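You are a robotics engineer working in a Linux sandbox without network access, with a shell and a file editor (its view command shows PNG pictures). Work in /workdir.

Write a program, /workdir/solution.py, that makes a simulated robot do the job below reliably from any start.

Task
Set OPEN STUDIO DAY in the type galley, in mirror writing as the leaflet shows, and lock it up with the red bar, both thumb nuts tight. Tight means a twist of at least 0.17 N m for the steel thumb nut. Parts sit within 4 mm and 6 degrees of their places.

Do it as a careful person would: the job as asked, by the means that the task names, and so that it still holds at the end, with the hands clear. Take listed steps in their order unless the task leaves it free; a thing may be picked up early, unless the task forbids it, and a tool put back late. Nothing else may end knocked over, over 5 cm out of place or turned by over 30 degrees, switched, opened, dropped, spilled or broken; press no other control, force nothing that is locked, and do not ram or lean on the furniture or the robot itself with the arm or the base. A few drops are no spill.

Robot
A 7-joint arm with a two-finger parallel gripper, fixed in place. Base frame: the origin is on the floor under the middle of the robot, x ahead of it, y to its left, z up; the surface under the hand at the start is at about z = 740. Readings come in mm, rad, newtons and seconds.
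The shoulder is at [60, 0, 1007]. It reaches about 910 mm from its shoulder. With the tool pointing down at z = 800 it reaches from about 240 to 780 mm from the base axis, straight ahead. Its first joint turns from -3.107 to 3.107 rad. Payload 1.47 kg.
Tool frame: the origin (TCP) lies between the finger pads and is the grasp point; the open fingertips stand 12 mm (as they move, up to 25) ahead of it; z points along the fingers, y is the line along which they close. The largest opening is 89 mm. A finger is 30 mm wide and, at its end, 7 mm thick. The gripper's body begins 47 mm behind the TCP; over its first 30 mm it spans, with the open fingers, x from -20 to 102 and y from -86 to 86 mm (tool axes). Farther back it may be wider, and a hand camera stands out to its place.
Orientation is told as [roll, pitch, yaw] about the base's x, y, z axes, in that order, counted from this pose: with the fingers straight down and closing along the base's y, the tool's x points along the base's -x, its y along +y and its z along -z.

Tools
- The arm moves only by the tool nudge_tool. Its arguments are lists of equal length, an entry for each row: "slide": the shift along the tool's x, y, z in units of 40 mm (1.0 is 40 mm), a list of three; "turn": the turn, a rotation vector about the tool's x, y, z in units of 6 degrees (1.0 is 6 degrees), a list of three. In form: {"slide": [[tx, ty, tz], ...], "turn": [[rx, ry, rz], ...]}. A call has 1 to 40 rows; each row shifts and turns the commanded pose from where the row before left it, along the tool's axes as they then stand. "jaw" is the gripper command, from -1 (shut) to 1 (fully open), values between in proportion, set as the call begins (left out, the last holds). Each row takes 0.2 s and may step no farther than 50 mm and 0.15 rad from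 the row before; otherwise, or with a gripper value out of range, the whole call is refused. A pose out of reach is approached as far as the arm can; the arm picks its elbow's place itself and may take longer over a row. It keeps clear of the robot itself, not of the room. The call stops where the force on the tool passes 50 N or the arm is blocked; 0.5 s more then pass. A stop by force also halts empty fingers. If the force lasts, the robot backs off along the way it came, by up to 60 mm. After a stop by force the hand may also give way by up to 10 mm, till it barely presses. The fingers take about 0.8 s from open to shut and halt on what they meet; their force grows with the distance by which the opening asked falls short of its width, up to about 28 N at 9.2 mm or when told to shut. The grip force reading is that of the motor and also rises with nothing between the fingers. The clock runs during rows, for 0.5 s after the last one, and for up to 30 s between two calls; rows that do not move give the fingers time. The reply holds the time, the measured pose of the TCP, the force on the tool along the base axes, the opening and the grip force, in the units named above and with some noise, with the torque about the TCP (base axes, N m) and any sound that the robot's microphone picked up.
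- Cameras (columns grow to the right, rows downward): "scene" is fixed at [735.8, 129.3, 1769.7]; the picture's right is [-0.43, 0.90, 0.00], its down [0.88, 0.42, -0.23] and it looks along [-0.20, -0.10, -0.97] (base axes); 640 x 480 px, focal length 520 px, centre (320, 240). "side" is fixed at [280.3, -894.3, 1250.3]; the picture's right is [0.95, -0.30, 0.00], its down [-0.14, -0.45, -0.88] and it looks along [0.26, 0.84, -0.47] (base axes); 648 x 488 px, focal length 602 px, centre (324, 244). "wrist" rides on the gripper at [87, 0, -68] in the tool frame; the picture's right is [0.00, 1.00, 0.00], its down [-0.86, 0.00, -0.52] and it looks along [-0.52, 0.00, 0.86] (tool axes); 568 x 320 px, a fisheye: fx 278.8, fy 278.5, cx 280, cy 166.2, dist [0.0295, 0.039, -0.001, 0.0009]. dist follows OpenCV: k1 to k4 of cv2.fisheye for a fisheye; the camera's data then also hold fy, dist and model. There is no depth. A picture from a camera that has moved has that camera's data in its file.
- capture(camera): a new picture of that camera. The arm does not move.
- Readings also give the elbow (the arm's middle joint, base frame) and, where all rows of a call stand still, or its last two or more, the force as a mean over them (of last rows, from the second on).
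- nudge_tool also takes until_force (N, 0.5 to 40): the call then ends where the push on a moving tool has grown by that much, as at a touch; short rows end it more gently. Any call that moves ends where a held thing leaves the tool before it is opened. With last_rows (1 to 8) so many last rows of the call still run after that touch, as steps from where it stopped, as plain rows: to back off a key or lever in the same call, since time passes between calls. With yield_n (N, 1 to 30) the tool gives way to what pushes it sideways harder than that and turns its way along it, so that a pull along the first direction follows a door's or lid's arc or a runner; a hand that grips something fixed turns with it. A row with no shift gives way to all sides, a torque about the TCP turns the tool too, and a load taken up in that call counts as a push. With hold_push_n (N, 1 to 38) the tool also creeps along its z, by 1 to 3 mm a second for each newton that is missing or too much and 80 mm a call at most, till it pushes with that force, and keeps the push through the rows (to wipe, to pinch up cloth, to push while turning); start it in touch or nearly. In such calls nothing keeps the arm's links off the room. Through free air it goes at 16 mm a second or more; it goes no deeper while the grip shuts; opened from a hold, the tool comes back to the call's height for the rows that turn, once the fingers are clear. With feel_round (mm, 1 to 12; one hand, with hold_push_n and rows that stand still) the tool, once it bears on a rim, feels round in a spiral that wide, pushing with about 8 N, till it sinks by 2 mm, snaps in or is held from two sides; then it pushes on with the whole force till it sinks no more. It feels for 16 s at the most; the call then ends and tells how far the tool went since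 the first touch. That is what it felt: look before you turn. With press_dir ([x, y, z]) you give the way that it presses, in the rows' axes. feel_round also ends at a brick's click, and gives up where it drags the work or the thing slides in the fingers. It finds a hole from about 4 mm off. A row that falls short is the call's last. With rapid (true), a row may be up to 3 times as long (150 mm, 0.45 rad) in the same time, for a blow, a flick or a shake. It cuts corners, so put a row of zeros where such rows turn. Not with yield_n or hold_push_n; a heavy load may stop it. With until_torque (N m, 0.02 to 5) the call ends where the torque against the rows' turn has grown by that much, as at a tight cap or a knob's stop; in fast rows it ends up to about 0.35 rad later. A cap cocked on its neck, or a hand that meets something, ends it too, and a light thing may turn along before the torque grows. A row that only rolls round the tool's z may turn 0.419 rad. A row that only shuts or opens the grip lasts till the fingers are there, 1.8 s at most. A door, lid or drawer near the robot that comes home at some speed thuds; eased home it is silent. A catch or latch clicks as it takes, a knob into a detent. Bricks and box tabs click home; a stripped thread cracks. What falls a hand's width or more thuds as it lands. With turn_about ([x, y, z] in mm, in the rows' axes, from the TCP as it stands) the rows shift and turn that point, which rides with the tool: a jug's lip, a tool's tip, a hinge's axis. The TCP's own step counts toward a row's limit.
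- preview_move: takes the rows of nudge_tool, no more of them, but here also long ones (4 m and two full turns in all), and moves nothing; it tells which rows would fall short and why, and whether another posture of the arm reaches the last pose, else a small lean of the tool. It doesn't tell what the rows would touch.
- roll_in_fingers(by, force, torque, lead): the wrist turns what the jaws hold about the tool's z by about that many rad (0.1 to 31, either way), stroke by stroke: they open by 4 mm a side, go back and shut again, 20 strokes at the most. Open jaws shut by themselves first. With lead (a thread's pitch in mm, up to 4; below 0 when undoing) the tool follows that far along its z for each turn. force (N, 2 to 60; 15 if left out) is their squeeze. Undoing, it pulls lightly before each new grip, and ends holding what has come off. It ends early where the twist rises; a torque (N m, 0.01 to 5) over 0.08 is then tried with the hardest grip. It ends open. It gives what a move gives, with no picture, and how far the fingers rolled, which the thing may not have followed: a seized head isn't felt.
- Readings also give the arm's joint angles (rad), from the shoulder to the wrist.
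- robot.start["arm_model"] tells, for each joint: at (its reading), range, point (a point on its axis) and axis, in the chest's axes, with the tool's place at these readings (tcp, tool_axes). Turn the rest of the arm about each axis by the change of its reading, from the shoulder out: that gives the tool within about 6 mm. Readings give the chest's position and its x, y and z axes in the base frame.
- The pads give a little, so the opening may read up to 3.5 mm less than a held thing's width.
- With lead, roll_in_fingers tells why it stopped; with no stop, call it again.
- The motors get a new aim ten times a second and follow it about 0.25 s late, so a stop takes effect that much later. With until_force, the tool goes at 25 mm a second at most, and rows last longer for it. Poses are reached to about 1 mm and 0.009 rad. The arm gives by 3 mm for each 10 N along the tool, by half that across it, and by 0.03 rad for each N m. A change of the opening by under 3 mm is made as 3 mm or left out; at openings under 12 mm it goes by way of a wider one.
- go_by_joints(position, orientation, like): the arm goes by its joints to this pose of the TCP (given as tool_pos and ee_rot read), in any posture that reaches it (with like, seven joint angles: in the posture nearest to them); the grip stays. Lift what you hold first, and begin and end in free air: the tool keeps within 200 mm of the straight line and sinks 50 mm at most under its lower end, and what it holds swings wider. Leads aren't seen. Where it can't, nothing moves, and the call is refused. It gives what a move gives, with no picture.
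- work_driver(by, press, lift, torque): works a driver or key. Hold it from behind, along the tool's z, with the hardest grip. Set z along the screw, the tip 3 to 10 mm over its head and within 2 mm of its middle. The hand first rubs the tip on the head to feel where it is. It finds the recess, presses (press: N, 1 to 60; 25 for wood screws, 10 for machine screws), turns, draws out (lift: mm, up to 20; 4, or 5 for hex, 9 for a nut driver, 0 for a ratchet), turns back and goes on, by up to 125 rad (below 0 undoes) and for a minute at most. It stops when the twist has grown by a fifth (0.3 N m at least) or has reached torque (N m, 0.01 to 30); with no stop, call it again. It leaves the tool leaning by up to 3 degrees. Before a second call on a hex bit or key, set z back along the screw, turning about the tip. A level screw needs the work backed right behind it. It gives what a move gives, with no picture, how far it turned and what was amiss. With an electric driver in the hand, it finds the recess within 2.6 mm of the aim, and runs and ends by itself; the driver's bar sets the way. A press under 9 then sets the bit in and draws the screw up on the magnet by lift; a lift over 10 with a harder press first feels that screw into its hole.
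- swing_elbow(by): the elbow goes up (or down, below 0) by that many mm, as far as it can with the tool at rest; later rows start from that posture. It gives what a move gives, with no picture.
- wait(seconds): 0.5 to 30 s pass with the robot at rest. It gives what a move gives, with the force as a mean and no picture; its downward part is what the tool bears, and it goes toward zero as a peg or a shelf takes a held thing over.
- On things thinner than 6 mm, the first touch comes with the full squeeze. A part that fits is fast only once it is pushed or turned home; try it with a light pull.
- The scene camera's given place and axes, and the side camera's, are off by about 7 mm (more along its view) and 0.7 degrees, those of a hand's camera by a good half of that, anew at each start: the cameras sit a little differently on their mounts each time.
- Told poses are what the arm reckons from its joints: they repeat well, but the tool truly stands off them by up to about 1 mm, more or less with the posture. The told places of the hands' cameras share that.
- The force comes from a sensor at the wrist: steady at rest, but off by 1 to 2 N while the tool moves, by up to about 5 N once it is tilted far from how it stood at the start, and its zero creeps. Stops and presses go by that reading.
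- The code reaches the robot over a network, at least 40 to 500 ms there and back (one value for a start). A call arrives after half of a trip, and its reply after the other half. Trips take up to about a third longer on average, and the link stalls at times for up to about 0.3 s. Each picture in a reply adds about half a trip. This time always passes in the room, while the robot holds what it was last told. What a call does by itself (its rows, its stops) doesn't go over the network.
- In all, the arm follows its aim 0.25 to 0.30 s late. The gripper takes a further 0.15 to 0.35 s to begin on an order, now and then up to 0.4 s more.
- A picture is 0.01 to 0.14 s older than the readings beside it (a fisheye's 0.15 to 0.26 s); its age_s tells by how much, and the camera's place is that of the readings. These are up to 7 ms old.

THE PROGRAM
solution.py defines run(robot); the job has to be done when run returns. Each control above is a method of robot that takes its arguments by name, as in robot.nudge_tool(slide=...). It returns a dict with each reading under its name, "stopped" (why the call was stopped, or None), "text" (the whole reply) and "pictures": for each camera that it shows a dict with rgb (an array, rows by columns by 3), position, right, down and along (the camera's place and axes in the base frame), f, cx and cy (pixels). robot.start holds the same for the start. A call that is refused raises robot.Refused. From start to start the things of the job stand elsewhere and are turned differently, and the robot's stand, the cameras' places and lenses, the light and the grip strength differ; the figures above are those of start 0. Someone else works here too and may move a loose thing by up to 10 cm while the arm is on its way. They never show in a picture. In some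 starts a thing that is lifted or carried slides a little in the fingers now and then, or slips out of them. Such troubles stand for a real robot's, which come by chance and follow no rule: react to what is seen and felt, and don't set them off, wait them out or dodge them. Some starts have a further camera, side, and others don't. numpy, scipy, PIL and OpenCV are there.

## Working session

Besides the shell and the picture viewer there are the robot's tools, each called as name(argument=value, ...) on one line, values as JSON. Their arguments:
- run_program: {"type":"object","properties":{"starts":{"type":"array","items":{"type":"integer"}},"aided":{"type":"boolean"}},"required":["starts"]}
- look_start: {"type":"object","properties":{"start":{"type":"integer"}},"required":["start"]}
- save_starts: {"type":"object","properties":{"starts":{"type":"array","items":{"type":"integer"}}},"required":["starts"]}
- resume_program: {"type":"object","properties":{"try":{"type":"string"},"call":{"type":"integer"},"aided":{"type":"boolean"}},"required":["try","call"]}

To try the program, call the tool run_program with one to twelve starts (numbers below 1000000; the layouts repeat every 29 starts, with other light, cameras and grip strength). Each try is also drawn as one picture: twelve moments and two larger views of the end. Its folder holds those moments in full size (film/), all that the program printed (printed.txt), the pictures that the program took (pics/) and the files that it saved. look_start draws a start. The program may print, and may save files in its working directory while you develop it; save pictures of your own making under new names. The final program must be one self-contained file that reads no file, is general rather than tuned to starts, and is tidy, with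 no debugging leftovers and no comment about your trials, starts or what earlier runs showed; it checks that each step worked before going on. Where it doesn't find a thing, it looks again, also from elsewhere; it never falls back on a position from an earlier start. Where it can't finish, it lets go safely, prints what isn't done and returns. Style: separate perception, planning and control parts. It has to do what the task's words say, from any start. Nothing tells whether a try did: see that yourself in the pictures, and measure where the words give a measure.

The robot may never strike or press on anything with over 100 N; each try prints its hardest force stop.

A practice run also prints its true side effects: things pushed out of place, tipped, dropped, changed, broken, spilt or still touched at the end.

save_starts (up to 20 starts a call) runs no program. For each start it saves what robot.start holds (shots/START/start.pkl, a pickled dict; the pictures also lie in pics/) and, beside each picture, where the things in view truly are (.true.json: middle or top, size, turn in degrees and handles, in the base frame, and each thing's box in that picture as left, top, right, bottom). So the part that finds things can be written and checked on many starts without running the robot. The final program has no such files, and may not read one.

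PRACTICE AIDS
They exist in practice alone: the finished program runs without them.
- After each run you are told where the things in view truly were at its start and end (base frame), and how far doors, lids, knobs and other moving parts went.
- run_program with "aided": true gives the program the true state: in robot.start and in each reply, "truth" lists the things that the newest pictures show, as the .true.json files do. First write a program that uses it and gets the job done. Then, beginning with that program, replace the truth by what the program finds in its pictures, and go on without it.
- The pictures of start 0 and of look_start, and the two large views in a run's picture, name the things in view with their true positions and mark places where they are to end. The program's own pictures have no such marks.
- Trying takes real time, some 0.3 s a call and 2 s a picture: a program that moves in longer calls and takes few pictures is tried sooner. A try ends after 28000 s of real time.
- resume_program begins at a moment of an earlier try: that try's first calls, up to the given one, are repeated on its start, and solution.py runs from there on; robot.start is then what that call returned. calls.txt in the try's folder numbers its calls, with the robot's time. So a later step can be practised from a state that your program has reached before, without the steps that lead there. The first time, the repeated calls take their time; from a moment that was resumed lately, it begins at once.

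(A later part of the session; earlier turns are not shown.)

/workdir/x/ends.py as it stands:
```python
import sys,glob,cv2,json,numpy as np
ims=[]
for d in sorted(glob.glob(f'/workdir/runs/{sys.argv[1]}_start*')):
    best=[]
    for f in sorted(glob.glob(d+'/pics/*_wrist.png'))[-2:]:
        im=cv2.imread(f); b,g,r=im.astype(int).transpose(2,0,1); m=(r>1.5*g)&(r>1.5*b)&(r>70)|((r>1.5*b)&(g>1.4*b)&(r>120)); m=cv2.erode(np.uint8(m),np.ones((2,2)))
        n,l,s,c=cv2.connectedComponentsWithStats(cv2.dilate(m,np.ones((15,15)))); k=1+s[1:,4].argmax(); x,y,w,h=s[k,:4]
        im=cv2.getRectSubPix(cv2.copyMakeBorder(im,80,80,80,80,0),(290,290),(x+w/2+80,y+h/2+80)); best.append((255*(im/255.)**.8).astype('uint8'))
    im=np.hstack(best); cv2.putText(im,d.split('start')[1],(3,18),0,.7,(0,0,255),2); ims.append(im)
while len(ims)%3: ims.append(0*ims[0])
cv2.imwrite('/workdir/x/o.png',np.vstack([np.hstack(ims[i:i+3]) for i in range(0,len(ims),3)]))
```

View /workdir/x/o.png

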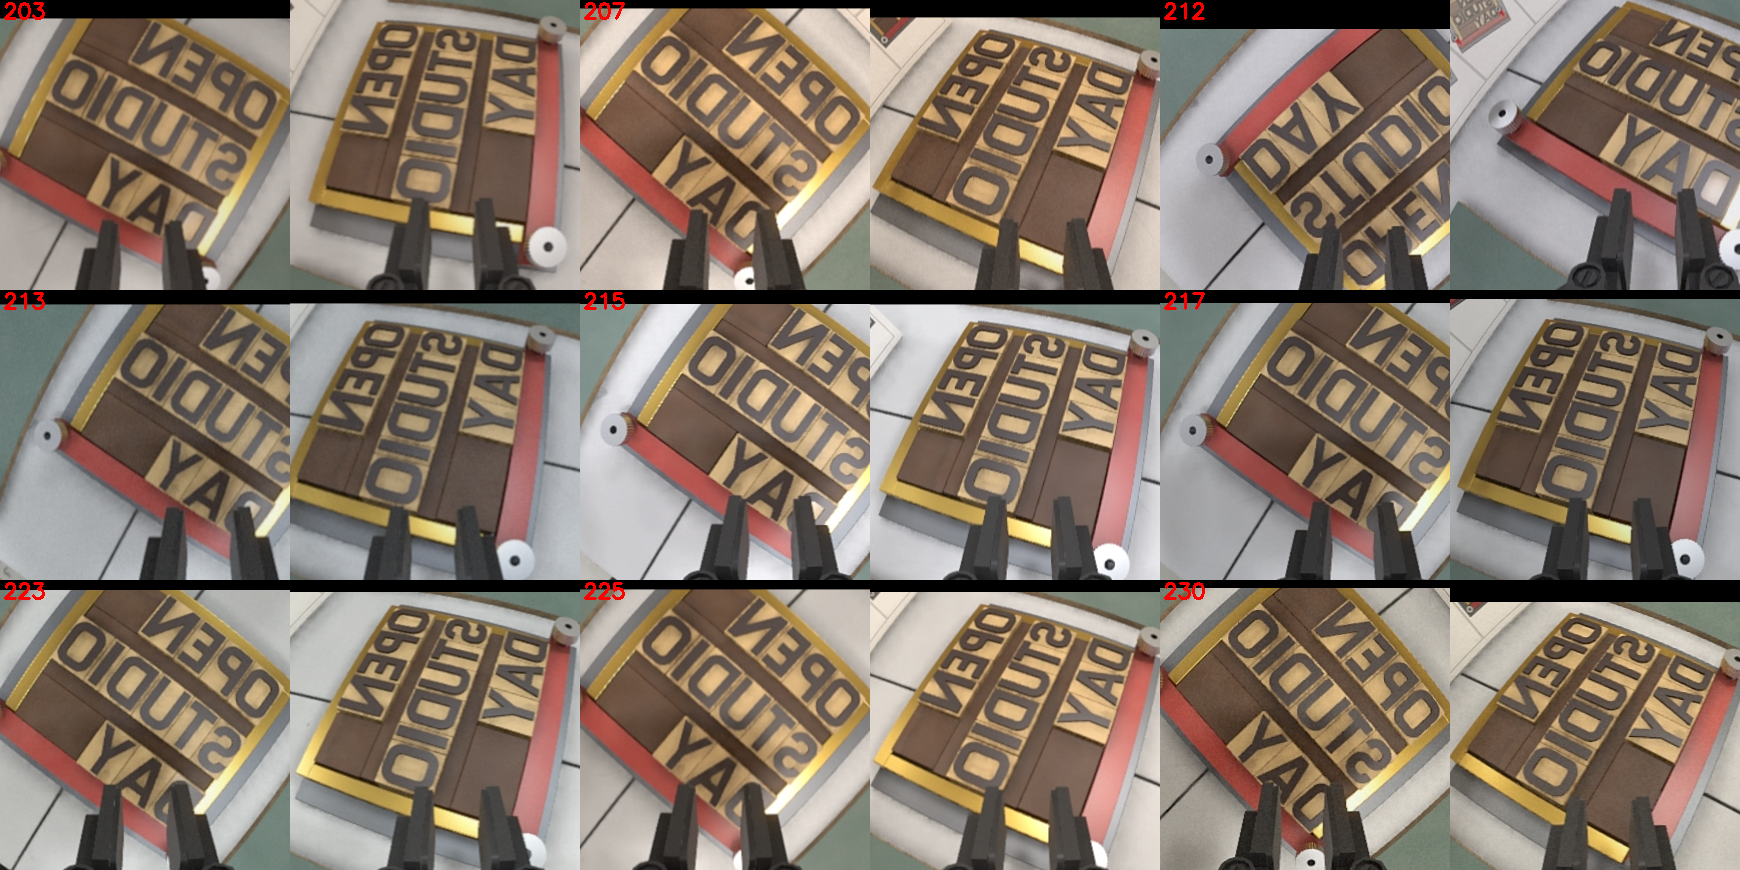

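run_program(starts=[233,235,237,238,239,240,243,245,248])

```text
start 233: the program ran to its end; ended at 1418 s after 644 calls; force stops 0; side effects: none; picture: runs/034_start233/film.png
truly, at the start (base frame, mm): type galley middle [484.0, -160.0, 753.0], turned 2.0 degrees; wood letter o sort middle [558.0, 57.0, 761.0], turned -89.0 degrees; wood letter p sort middle [479.0, 256.0, 761.0], turned -1.0 degrees; wood letter e sort middle [505.0, 45.0, 761.0], turned 18.0 degrees; wood letter n sort middle [682.0, 115.0, 759.0], turned -117.0 degrees; narrow spacing quad middle [569.0, -334.0, 757.0], turned -86.0 degrees; wood reglet middle [386.0, 114.0, 757.0], turned -51.0 degrees; wood letter s sort middle [553.0, 261.0, 761.0], turned -93.0 degrees; wood letter t sort middle [571.0, 134.0, 761.0], turned -147.0 degrees; wood letter u sort middle [416.0, 6.0, 757.0], turned -93.0 degrees; wood letter d sort middle [638.0, 275.0, 761.0], turned 89.0 degrees; wood letter i sort middle [658.0, -514.0, 761.0], turned 75.0 degrees; wood letter o sort middle [696.0, -311.0, 758.0], turned 126.0 degrees; wood reglet middle [479.0, -367.0, 757.0], turned 87.0 degrees; wood letter d sort middle [621.0, -405.0, 761.0], turned 180.0 degrees; wood letter a sort middle [537.0, 208.0, 761.0], turned 87.0 degrees
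truly, at the end (base frame, mm): type galley middle [483.0, -160.0, 753.0], turned 1.0 degrees; wood letter o sort middle [546.0, -96.0, 758.0], turned 1.0 degrees; wood letter p sort middle [517.0, -97.0, 758.0], turned 1.0 degrees; wood letter e sort middle [491.0, -97.0, 758.0], turned 1.0 degrees; wood letter n sort middle [463.0, -98.0, 758.0], turned 1.0 degrees; narrow spacing quad middle [425.0, -99.0, 754.0], turned 1.0 degrees; wood reglet middle [483.0, -124.0, 754.0], turned -179.0 degrees; wood letter s sort middle [549.0, -148.0, 758.0], turned -179.0 degrees; wood letter t sort middle [522.0, -149.0, 758.0], turned 1.0 degrees; wood letter u sort middle [495.0, -150.0, 758.0], turned 1.0 degrees; wood letter d sort middle [466.0, -150.0, 758.0], turned 1.0 degrees; wood letter i sort middle [444.0, -151.0, 758.0], turned 1.0 degrees; wood letter o sort middle [421.0, -151.0, 758.0], turned -179.0 degrees; wood reglet middle [484.0, -176.0, 754.0], turned -179.0 degrees; wood letter d sort middle [550.0, -201.0, 758.0], turned 1.0 degrees; wood letter a sort middle [518.0, -202.0, 758.0], turned 1.0 degrees
The forme is set and locked up.

start 235: the program ran to its end; ended at 1775 s after 745 calls; force stops 0; side effects: none; picture: runs/034_start235/film.png
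truly, at the start (base frame, mm): type galley middle [519.0, -102.0, 753.0], turned -6.0 degrees; wood letter o sort middle [663.0, 49.0, 759.0], turned 34.0 degrees; wood letter p sort middle [667.0, 189.0, 761.0], turned -93.0 degrees; wood letter e sort middle [597.0, 88.0, 761.0], turned -57.0 degrees; wood letter n sort middle [515.0, 106.0, 761.0], turned -35.0 degrees; narrow spacing quad middle [568.0, -278.0, 757.0], turned -86.0 degrees; wood reglet middle [381.0, 144.0, 757.0], turned 68.0 degrees; wood letter s sort middle [568.0, 296.0, 761.0], turned -95.0 degrees; wood letter t sort middle [681.0, 117.0, 761.0], turned 14.0 degrees; wood letter u sort middle [512.0, 343.0, 759.0], turned -28.0 degrees; wood letter d sort middle [644.0, 296.0, 761.0], turned -86.0 degrees; wood letter i sort middle [736.0, -412.0, 752.0], turned -86.0 degrees; wood letter o sort middle [700.0, -266.0, 756.0], turned 5.0 degrees; wood reglet middle [495.0, -332.0, 757.0], turned -89.0 degrees; wood letter d sort middle [739.0, -353.0, 752.0], turned 114.0 degrees; wood letter a sort middle [568.0, 228.0, 761.0], turned -94.0 degrees
truly, at the end (base frame, mm): type galley middle [518.0, -102.0, 753.0], turned -6.0 degrees; wood letter o sort middle [589.0, -47.0, 758.0], turned -6.0 degrees; wood letter p sort middle [560.0, -44.0, 758.0], turned -6.0 degrees; wood letter e sort middle [534.0, -41.0, 758.0], turned -6.0 degrees; wood letter n sort middle [506.0, -38.0, 758.0], turned -6.0 degrees; narrow spacing quad middle [468.0, -33.0, 754.0], turned -6.0 degrees; wood reglet middle [522.0, -66.0, 754.0], turned -6.0 degrees; wood letter s sort middle [585.0, -100.0, 758.0], turned 174.0 degrees; wood letter t sort middle [558.0, -97.0, 758.0], turned -6.0 degrees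; wood letter u sort middle [531.0, -94.0, 758.0], turned -6.0 degrees; wood letter d sort middle [502.0, -90.0, 758.0], turned -6.0 degrees; wood letter i sort middle [480.0, -88.0, 758.0], turned 174.0 degrees; wood letter o sort middle [457.0, -85.0, 758.0], turned -6.0 degrees; wood reglet middle [516.0, -118.0, 754.0], turned -6.0 degrees; wood letter d sort middle [578.0, -152.0, 758.0], turned -7.0 degrees; wood letter a sort middle [546.0, -148.0, 758.0], turned -7.0 degrees
Setback: the O slipped out.
Setback: the D slipped out.
Setback: the nut slipped out.
Setback: the nut is not where it was.
The forme is set and locked up.

start 237: the program ran to its end; ended at 1616 s after 723 calls; force stops 0; side effects: none; picture: runs/034_start237/film.png
truly, at the start (base frame, mm): type galley middle [566.0, 65.0, 753.0], turned 92.0 degrees; wood letter o sort middle [586.0, 248.0, 761.0], turned -4.0 degrees; wood letter p sort middle [745.0, 379.0, 761.0], turned -95.0 degrees; wood letter e sort middle [598.0, 302.0, 761.0], turned -93.0 degrees; wood letter n sort middle [743.0, 223.0, 761.0], turned 33.0 degrees; narrow spacing quad middle [676.0, -89.0, 757.0], turned 179.0 degrees; wood reglet middle [514.0, 326.0, 757.0], turned -93.0 degrees; wood letter s sort middle [676.0, 469.0, 761.0], turned 15.0 degrees; wood letter t sort middle [679.0, 255.0, 761.0], turned 100.0 degrees; wood letter u sort middle [666.0, 315.0, 761.0], turned -95.0 degrees; wood letter d sort middle [778.0, 470.0, 761.0], turned 44.0 degrees; wood letter i sort middle [826.0, -282.0, 752.0], turned 136.0 degrees; wood letter o sort middle [769.0, -115.0, 761.0], turned -130.0 degrees; wood reglet middle [593.0, -184.0, 757.0], turned -90.0 degrees; wood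 letter d sort middle [742.0, -191.0, 761.0], turned -87.0 degrees; wood letter a sort middle [598.0, 406.0, 761.0], turned 173.0 degrees
truly, at the end (base frame, mm): type galley middle [566.0, 66.0, 753.0], turned 92.0 degrees; wood letter o sort middle [502.0, 128.0, 758.0], turned -88.0 degrees; wood letter p sort middle [502.0, 98.0, 758.0], turned 92.0 degrees; wood letter e sort middle [503.0, 73.0, 758.0], turned 92.0 degrees; wood letter n sort middle [504.0, 44.0, 758.0], turned -88.0 degrees; narrow spacing quad middle [505.0, 7.0, 754.0], turned -88.0 degrees; wood reglet middle [530.0, 64.0, 754.0], turned -88.0 degrees; wood letter s sort middle [554.0, 131.0, 758.0], turned 92.0 degrees; wood letter t sort middle [555.0, 105.0, 758.0], turned 92.0 degrees; wood letter u sort middle [556.0, 77.0, 758.0], turned 92.0 degrees; wood letter d sort middle [556.0, 48.0, 758.0], turned 92.0 degrees; wood letter i sort middle [557.0, 26.0, 758.0], turned 92.0 degrees; wood letter o sort middle [558.0, 3.0, 758.0], turned -88.0 degrees; wood reglet middle [582.0, 65.0, 754.0], turned -88.0 degrees; wood letter d sort middle [607.0, 132.0, 758.0], turned 92.0 degrees; wood letter a sort middle [608.0, 100.0, 758.0], turned 92.0 degrees
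Setback: the U has shifted.
Setback: the A has shifted.
The forme is set and locked up.

start 238: the program ran to its end; ended at 1535 s after 644 calls; force stops 0; side effects: none; picture: runs/034_start238/film.png
truly, at the start (base frame, mm): type galley middle [610.0, -89.0, 753.0], turned -179.0 degrees; wood letter o sort middle [715.0, 85.0, 761.0], turned -114.0 degrees; wood letter p sort middle [697.0, 233.0, 761.0], turned -95.0 degrees; wood letter e sort middle [617.0, 132.0, 761.0], turned -44.0 degrees; wood letter n sort middle [543.0, 77.0, 761.0], turned 85.0 degrees; narrow spacing quad middle [614.0, -281.0, 757.0], turned -89.0 degrees; wood reglet middle [460.0, 152.0, 757.0], turned 62.0 degrees; wood letter s sort middle [576.0, 315.0, 761.0], turned -86.0 degrees; wood letter t sort middle [694.0, 165.0, 761.0], turned -95.0 degrees; wood letter u sort middle [700.0, 349.0, 758.0], turned 105.0 degrees; wood letter d sort middle [433.0, 309.0, 761.0], turned -140.0 degrees; wood letter i sort middle [771.0, -407.0, 752.0], turned -24.0 degrees; wood letter o sort middle [742.0, -287.0, 758.0], turned 145.0 degrees; wood reglet middle [547.0, -288.0, 757.0], turned -72.0 degrees; wood letter d sort middle [713.0, -363.0, 761.0], turned 43.0 degrees; wood letter a sort middle [638.0, 242.0, 761.0], turned -96.0 degrees
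truly, at the end (base frame, mm): type galley middle [610.0, -89.0, 753.0], turned -179.0 degrees; wood letter o sort middle [547.0, -152.0, 758.0], turned -179.0 degrees; wood letter p sort middle [576.0, -152.0, 758.0], turned -179.0 degrees; wood letter e sort middle [602.0, -152.0, 758.0], turned -179.0 degrees; wood letter n sort middle [630.0, -151.0, 758.0], turned 1.0 degrees; narrow spacing quad middle [669.0, -151.0, 754.0], turned 1.0 degrees; wood reglet middle [610.0, -125.0, 754.0], turned 1.0 degrees; wood letter s sort middle [544.0, -99.0, 758.0], turned -179.0 degrees; wood letter t sort middle [571.0, -99.0, 758.0], turned -179.0 degrees; wood letter u sort middle [598.0, -99.0, 758.0], turned -179.0 degrees; wood letter d sort middle [628.0, -99.0, 758.0], turned -179.0 degrees; wood letter i sort middle [650.0, -98.0, 758.0], turned -179.0 degrees; wood letter o sort middle [673.0, -98.0, 758.0], turned 1.0 degrees; wood reglet middle [611.0, -72.0, 754.0], turned 1.0 degrees; wood letter d sort middle [545.0, -47.0, 758.0], turned -179.0 degrees; wood letter a sort middle [577.0, -46.0, 758.0], turned -179.0 degrees
Setback: the fingers did not close on the P as they should.
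The forme is set and locked up.

start 239: the program ran to its end; ended at 1716 s after 723 calls; force stops 0; side effects: none; picture: runs/034_start239/film.png
truly, at the start (base frame, mm): type galley middle [651.0, -62.0, 753.0], turned 176.0 degrees; wood letter o sort middle [718.0, 217.0, 761.0], turned 6.0 degrees; wood letter p sort middle [420.0, 362.0, 759.0], turned 60.0 degrees; wood letter e sort middle [667.0, 383.0, 761.0], turned 96.0 degrees; wood letter n sort middle [529.0, 156.0, 761.0], turned -106.0 degrees; narrow spacing quad middle [618.0, -232.0, 757.0], turned -87.0 degrees; wood reglet middle [468.0, 158.0, 757.0], turned -80.0 degrees; wood letter s sort middle [555.0, 284.0, 761.0], turned 75.0 degrees; wood letter t sort middle [674.0, 155.0, 761.0], turned 141.0 degrees; wood letter u sort middle [597.0, 164.0, 761.0], turned 94.0 degrees; wood letter d sort middle [481.0, 271.0, 761.0], turned 105.0 degrees; wood letter i sort middle [725.0, -419.0, 761.0], turned 19.0 degrees; wood letter o sort middle [733.0, -221.0, 761.0], turned -25.0 degrees; wood reglet middle [517.0, -269.0, 757.0], turned 90.0 degrees; wood letter d sort middle [694.0, -293.0, 761.0], turned -87.0 degrees; wood letter a sort middle [618.0, 278.0, 761.0], turned -94.0 degrees
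truly, at the end (base frame, mm): type galley middle [650.0, -63.0, 753.0], turned 176.0 degrees; wood letter o sort middle [582.0, -121.0, 758.0], turned -4.0 degrees; wood letter p sort middle [611.0, -123.0, 758.0], turned 176.0 degrees; wood letter e sort middle [636.0, -125.0, 758.0], turned 176.0 degrees; wood letter n sort middle [665.0, -127.0, 758.0], turned 176.0 degrees; narrow spacing quad middle [703.0, -129.0, 754.0], turned -4.0 degrees; wood reglet middle [648.0, -99.0, 754.0], turned 176.0 degrees; wood letter s sort middle [583.0, -68.0, 758.0], turned 176.0 degrees; wood letter t sort middle [610.0, -70.0, 758.0], turned 176.0 degrees; wood letter u sort middle [637.0, -72.0, 758.0], turned 176.0 degrees; wood letter d sort middle [666.0, -74.0, 758.0], turned 176.0 degrees; wood letter i sort middle [688.0, -75.0, 758.0], turned -4.0 degrees; wood letter o sort middle [711.0, -77.0, 758.0], turned 176.0 degrees; wood reglet middle [652.0, -46.0, 754.0], turned 176.0 degrees; wood letter d sort middle [587.0, -16.0, 758.0], turned 176.0 degrees; wood letter a sort middle [619.0, -18.0, 758.0], turned 176.0 degrees
Setback: the nut has tipped in the fingers.
The forme is set and locked up.

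start 240: the program ran to its end; ended at 1425 s after 717 calls; force stops 0; side effects: none; picture: runs/034_start240/film.png
truly, at the start (base frame, mm): type galley middle [643.0, -148.0, 753.0], turned -89.0 degrees; wood letter o sort middle [558.0, 109.0, 761.0], turned -129.0 degrees; wood letter p sort middle [707.0, 181.0, 761.0], turned 0.0 degrees; wood letter e sort middle [709.0, 134.0, 761.0], turned -96.0 degrees; wood letter n sort middle [449.0, 88.0, 761.0], turned 26.0 degrees; narrow spacing quad middle [618.0, -332.0, 757.0], turned -87.0 degrees; wood reglet middle [496.0, 47.0, 757.0], turned -93.0 degrees; wood letter s sort middle [622.0, 214.0, 761.0], turned -156.0 degrees; wood letter t sort middle [705.0, 26.0, 761.0], turned 17.0 degrees; wood letter u sort middle [623.0, 299.0, 759.0], turned -38.0 degrees; wood letter d sort middle [734.0, 268.0, 761.0], turned 148.0 degrees; wood letter i sort middle [703.0, -511.0, 761.0], turned 73.0 degrees; wood letter o sort middle [694.0, -325.0, 761.0], turned -93.0 degrees; wood reglet middle [545.0, -385.0, 757.0], turned -90.0 degrees; wood letter d sort middle [703.0, -412.0, 761.0], turned -71.0 degrees; wood letter a sort middle [417.0, 207.0, 758.0], turned -94.0 degrees
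truly, at the end (base frame, mm): type galley middle [642.0, -147.0, 753.0], turned -89.0 degrees; wood letter o sort middle [705.0, -211.0, 758.0], turned -89.0 degrees; wood letter p sort middle [705.0, -181.0, 758.0], turned -89.0 degrees; wood letter e sort middle [705.0, -156.0, 758.0], turned -89.0 degrees; wood letter n sort middle [704.0, -127.0, 758.0], turned 91.0 degrees; narrow spacing quad middle [704.0, -90.0, 754.0], turned -89.0 degrees; wood reglet middle [678.0, -148.0, 754.0], turned -89.0 degrees; wood letter s sort middle [653.0, -213.0, 758.0], turned 91.0 degrees; wood letter t sort middle [652.0, -187.0, 758.0], turned -89.0 degrees; wood letter u sort middle [652.0, -159.0, 758.0], turned -89.0 degrees; wood letter d sort middle [652.0, -130.0, 758.0], turned -89.0 degrees; wood letter i sort middle [652.0, -108.0, 758.0], turned 91.0 degrees; wood letter o sort middle [651.0, -85.0, 758.0], turned -89.0 degrees; wood reglet middle [626.0, -148.0, 754.0], turned -89.0 degrees; wood letter d sort middle [600.0, -213.0, 758.0], turned -89.0 degrees; wood letter a sort middle [600.0, -181.0, 758.0], turned -89.0 degrees
The forme is set and locked up.

start 243: the program ran to its end; ended at 1015 s after 502 calls; force stops 0; side effects: none; picture: runs/034_start243/film.png
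truly, at the start (base frame, mm): type galley middle [568.0, -62.0, 753.0], turned -176.0 degrees; wood letter o sort middle [695.0, 115.0, 761.0], turned 78.0 degrees; wood letter p sort middle [514.0, 284.0, 761.0], turned -138.0 degrees; wood letter e sort middle [755.0, 147.0, 761.0], turned -173.0 degrees; wood letter n sort middle [583.0, 119.0, 761.0], turned 10.0 degrees; narrow spacing quad middle [673.0, -205.0, 757.0], turned -6.0 degrees; wood reglet middle [492.0, 165.0, 757.0], turned -79.0 degrees; wood letter s sort middle [637.0, 347.0, 761.0], turned -6.0 degrees; wood letter t sort middle [644.0, 167.0, 761.0], turned -174.0 degrees; wood letter u sort middle [570.0, 396.0, 757.0], turned 87.0 degrees; wood letter d sort middle [692.0, 363.0, 761.0], turned 126.0 degrees; wood letter i sort middle [764.0, -412.0, 761.0], turned 157.0 degrees; wood letter o sort middle [727.0, -217.0, 761.0], turned 4.0 degrees; wood reglet middle [589.0, -266.0, 757.0], turned 97.0 degrees; wood letter d sort middle [833.0, -304.0, 752.0], turned 60.0 degrees; wood letter a sort middle [668.0, 278.0, 761.0], turned -94.0 degrees
truly, at the end (base frame, mm): type galley middle [568.0, -62.0, 753.0], turned -176.0 degrees; wood letter o sort middle [508.0, -129.0, 758.0], turned 4.0 degrees; wood letter p sort middle [537.0, -127.0, 758.0], turned -176.0 degrees; wood letter e sort middle [563.0, -125.0, 758.0], turned -176.0 degrees; wood letter n sort middle [591.0, -123.0, 758.0], turned 4.0 degrees; narrow spacing quad middle [629.0, -121.0, 754.0], turned 4.0 degrees; wood reglet middle [571.0, -98.0, 754.0], turned -176.0 degrees; wood letter s sort middle [503.0, -76.0, 758.0], turned 4.0 degrees; wood letter t sort middle [529.0, -75.0, 758.0], turned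 -176.0 degrees; wood letter u sort middle [557.0, -73.0, 758.0], turned -176.0 degrees; wood letter d sort middle [586.0, -71.0, 758.0], turned -176.0 degrees; wood letter i sort middle [608.0, -70.0, 758.0], turned 4.0 degrees; wood letter o sort middle [631.0, -68.0, 758.0], turned 4.0 degrees; wood reglet middle [568.0, -46.0, 754.0], turned -176.0 degrees; wood letter d sort middle [833.0, -304.0, 752.0], turned 60.0 degrees; wood letter a sort middle [668.0, 278.0, 761.0], turned -94.0 degrees
Setback: the fingers did not close on the reglet as they should.
Setback: found no grip on the D.
Setback: found no grip on the D.
Setback: found no grip on the D.
Setback: found no grip on the D.
Setback: found no grip on the D.
Setback: found no grip on the D.
Setback: found no grip on the D.
Setback: found no grip on the D.
Setback: found no grip on the D.
Setback: found no grip on the D.
Setback: found no grip on the D.
Not done: the D of line 5 is not set; the A of line 5 is not set; the Y of line 5 is not set; the wide quad of line 5 is not set; the red bar of line 6 is not set; the nut of line 7 is not set; the nut of line 7 is not set.

start 245: the program ran to its end; ended at 1469 s after 695 calls; force stops 0; side effects: none; picture: runs/034_start245/film.png
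truly, at the start (base frame, mm): type galley middle [515.0, -90.0, 753.0], turned -90.0 degrees; wood letter o sort middle [640.0, 85.0, 761.0], turned -80.0 degrees; wood letter p sort middle [587.0, 232.0, 761.0], turned -88.0 degrees; wood letter e sort middle [325.0, 345.0, 752.0], turned -119.0 degrees; wood letter n sort middle [538.0, 96.0, 761.0], turned -53.0 degrees; narrow spacing quad middle [521.0, -242.0, 757.0], turned 20.0 degrees; wood reglet middle [345.0, 85.0, 757.0], turned -78.0 degrees; wood letter s sort middle [329.0, 262.0, 761.0], turned 62.0 degrees; wood letter t sort middle [613.0, 142.0, 761.0], turned -174.0 degrees; wood letter u sort middle [451.0, 120.0, 761.0], turned -162.0 degrees; wood letter d sort middle [606.0, 294.0, 761.0], turned 32.0 degrees; wood letter i sort middle [661.0, -427.0, 752.0], turned 100.0 degrees; wood letter o sort middle [639.0, -271.0, 758.0], turned 93.0 degrees; wood reglet middle [441.0, -339.0, 757.0], turned -88.0 degrees; wood letter d sort middle [570.0, -333.0, 761.0], turned 163.0 degrees; wood letter a sort middle [471.0, 250.0, 761.0], turned 20.0 degrees
truly, at the end (base frame, mm): type galley middle [515.0, -90.0, 753.0], turned -90.0 degrees; wood letter o sort middle [577.0, -154.0, 758.0], turned -90.0 degrees; wood letter p sort middle [577.0, -124.0, 758.0], turned -90.0 degrees; wood letter e sort middle [577.0, -99.0, 758.0], turned -90.0 degrees; wood letter n sort middle [577.0, -70.0, 758.0], turned -90.0 degrees; narrow spacing quad middle [577.0, -33.0, 754.0], turned 90.0 degrees; wood reglet middle [551.0, -91.0, 754.0], turned -90.0 degrees; wood letter s sort middle [525.0, -156.0, 758.0], turned -90.0 degrees; wood letter t sort middle [524.0, -129.0, 758.0], turned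 -90.0 degrees; wood letter u sort middle [524.0, -102.0, 758.0], turned -90.0 degrees; wood letter d sort middle [524.0, -72.0, 758.0], turned -90.0 degrees; wood letter i sort middle [524.0, -50.0, 758.0], turned -90.0 degrees; wood letter o sort middle [524.0, -27.0, 758.0], turned 90.0 degrees; wood reglet middle [498.0, -90.0, 754.0], turned -90.0 degrees; wood letter d sort middle [472.0, -155.0, 758.0], turned -90.0 degrees; wood letter a sort middle [472.0, -123.0, 758.0], turned -90.0 degrees
Setback: the O is not where it was.
Setback: the red bar is not where it was.
The forme is set and locked up.

start 248: the program ran to its end; ended at 1803 s after 935 calls; force stops 0; side effects: none; picture: runs/034_start248/film.png
truly, at the start (base frame, mm): type galley middle [626.0, -105.0, 753.0], turned -90.0 degrees; wood letter o sort middle [653.0, 101.0, 761.0], turned 28.0 degrees; wood letter p sort middle [658.0, 264.0, 761.0], turned -7.0 degrees; wood letter e sort middle [489.0, 174.0, 761.0], turned -11.0 degrees; wood letter n sort middle [524.0, 66.0, 761.0], turned -117.0 degrees; narrow spacing quad middle [615.0, -281.0, 757.0], turned -87.0 degrees; wood reglet middle [436.0, 65.0, 757.0], turned 114.0 degrees; wood letter s sort middle [534.0, 289.0, 761.0], turned 69.0 degrees; wood letter t sort middle [587.0, 89.0, 761.0], turned 64.0 degrees; wood letter u sort middle [607.0, 159.0, 761.0], turned -92.0 degrees; wood letter d sort middle [735.0, 284.0, 758.0], turned -135.0 degrees; wood letter i sort middle [751.0, -472.0, 747.0], turned -73.0 degrees; wood letter o sort middle [700.0, -343.0, 761.0], turned -179.0 degrees; wood reglet middle [517.0, -356.0, 757.0], turned 95.0 degrees; wood letter d sort middle [762.0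, -289.0, 752.0], turned 19.0 degrees; wood letter a sort middle [443.0, 317.0, 761.0], turned 89.0 degrees
truly, at the end (base frame, mm): type galley middle [627.0, -105.0, 753.0], turned -90.0 degrees; wood letter o sort middle [689.0, -169.0, 758.0], turned 90.0 degrees; wood letter p sort middle [689.0, -139.0, 758.0], turned -90.0 degrees; wood letter e sort middle [689.0, -114.0, 758.0], turned -90.0 degrees; wood letter n sort middle [689.0, -85.0, 758.0], turned -90.0 degrees; narrow spacing quad middle [689.0, -47.0, 754.0], turned -90.0 degrees; wood reglet middle [663.0, -104.0, 754.0], turned 90.0 degrees; wood letter s sort middle [637.0, -171.0, 758.0], turned 90.0 degrees; wood letter t sort middle [637.0, -144.0, 758.0], turned -90.0 degrees; wood letter u sort middle [636.0, -116.0, 758.0], turned -90.0 degrees; wood letter d sort middle [636.0, -87.0, 758.0], turned -90.0 degrees; wood letter i sort middle [636.0, -65.0, 758.0], turned -90.0 degrees; wood letter o sort middle [636.0, -42.0, 758.0], turned -90.0 degrees; wood reglet middle [610.0, -105.0, 754.0], turned 90.0 degrees; wood letter d sort middle [584.0, -170.0, 758.0], turned -90.0 degrees; wood letter a sort middle [584.0, -138.0, 758.0], turned -90.0 degrees
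Setback: the red bar does not go over the studs.
Setback: the red bar does not go over the studs.
The forme is set and locked up.
```

```bash
cd /workdir
grep -h "rearrange D\|slot 13\|gripped D" runs/029_start156/log.txt runs/023_start40/log.txt | cut -c1-120
```

```text
305 606 == rearrange D [692.45 363.10 760.47] 0 True
311 618 gripped D 30.00 30.00 [0.38 0.090 -0.150] [-0.60 3.82 23.23]
332 662 gripped D 40.00 40.00 [0.140 0.000 -0.29] [-5.08 -0.35 24.33]
438 862 == slot 13 D [832.79 -304.10 751.47] None
438 862 == rearrange D [832.79 -304.10 751.47] 0 True
445 874 gripped D 30.00 30.00 [0.45 1.34 0.040] [0.39 25.54 22.73]
462 906 == slot 13 D [569.50 -238.94 760.47] 1.66
468 922 gripped D 40.00 40.00 [-0.050 0.29 -0.35] [-4.03 0.56 24.73]
271 543 == rearrange D [691.54 363.43 760.72] 0 True
277 556 gripped D 30.00 30.00 [0.44 -0.31 -0.54] [4.20 6.68 28.58]
292 595 gripped D 39.90 40.00 [0.61 -0.28 -0.35] [-4.80 -0.152 25.28]
400 804 == slot 13 D [832.40 -303.87 751.72] None
400 804 == rearrange D [832.40 -303.87 751.72] 0 True
407 818 gripped D 30.00 30.00 [0.31 -0.33 -0.44] [3.22 21.60 22.68]
424 852 == slot 13 D [578.30 -242.16 760.72] 1.64
430 868 gripped D 39.90 40.00 [0.73 -0.100 -0.62] [-4.56 0.106 24.18]
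```

save_starts(starts=[243])

```text
shots/243: start.pkl, pics/000_scene.true.json, pics/000_wrist.true.json, pics/000_side.true.json
```

```bash
cd /workdir && cmp solution.py x/final_v1.py && echo same && python x/ends.py 034 && cat runs/034_start243/printed.txt | tail -20
```

```text
same
Setback: the fingers did not close on the reglet as they should.
Setback: found no grip on the D.
Setback: found no grip on the D.
Setback: found no grip on the D.
Setback: found no grip on the D.
Setback: found no grip on the D.
Setback: found no grip on the D.
Setback: found no grip on the D.
Setback: found no grip on the D.
Setback: found no grip on the D.
Setback: found no grip on the D.
Setback: found no grip on the D.
Not done: the D of line 5 is not set; the A of line 5 is not set; the Y of line 5 is not set; the wide quad of line 5 is not set; the red bar of line 6 is not set; the nut of line 7 is not set; the nut of line 7 is not set.
```

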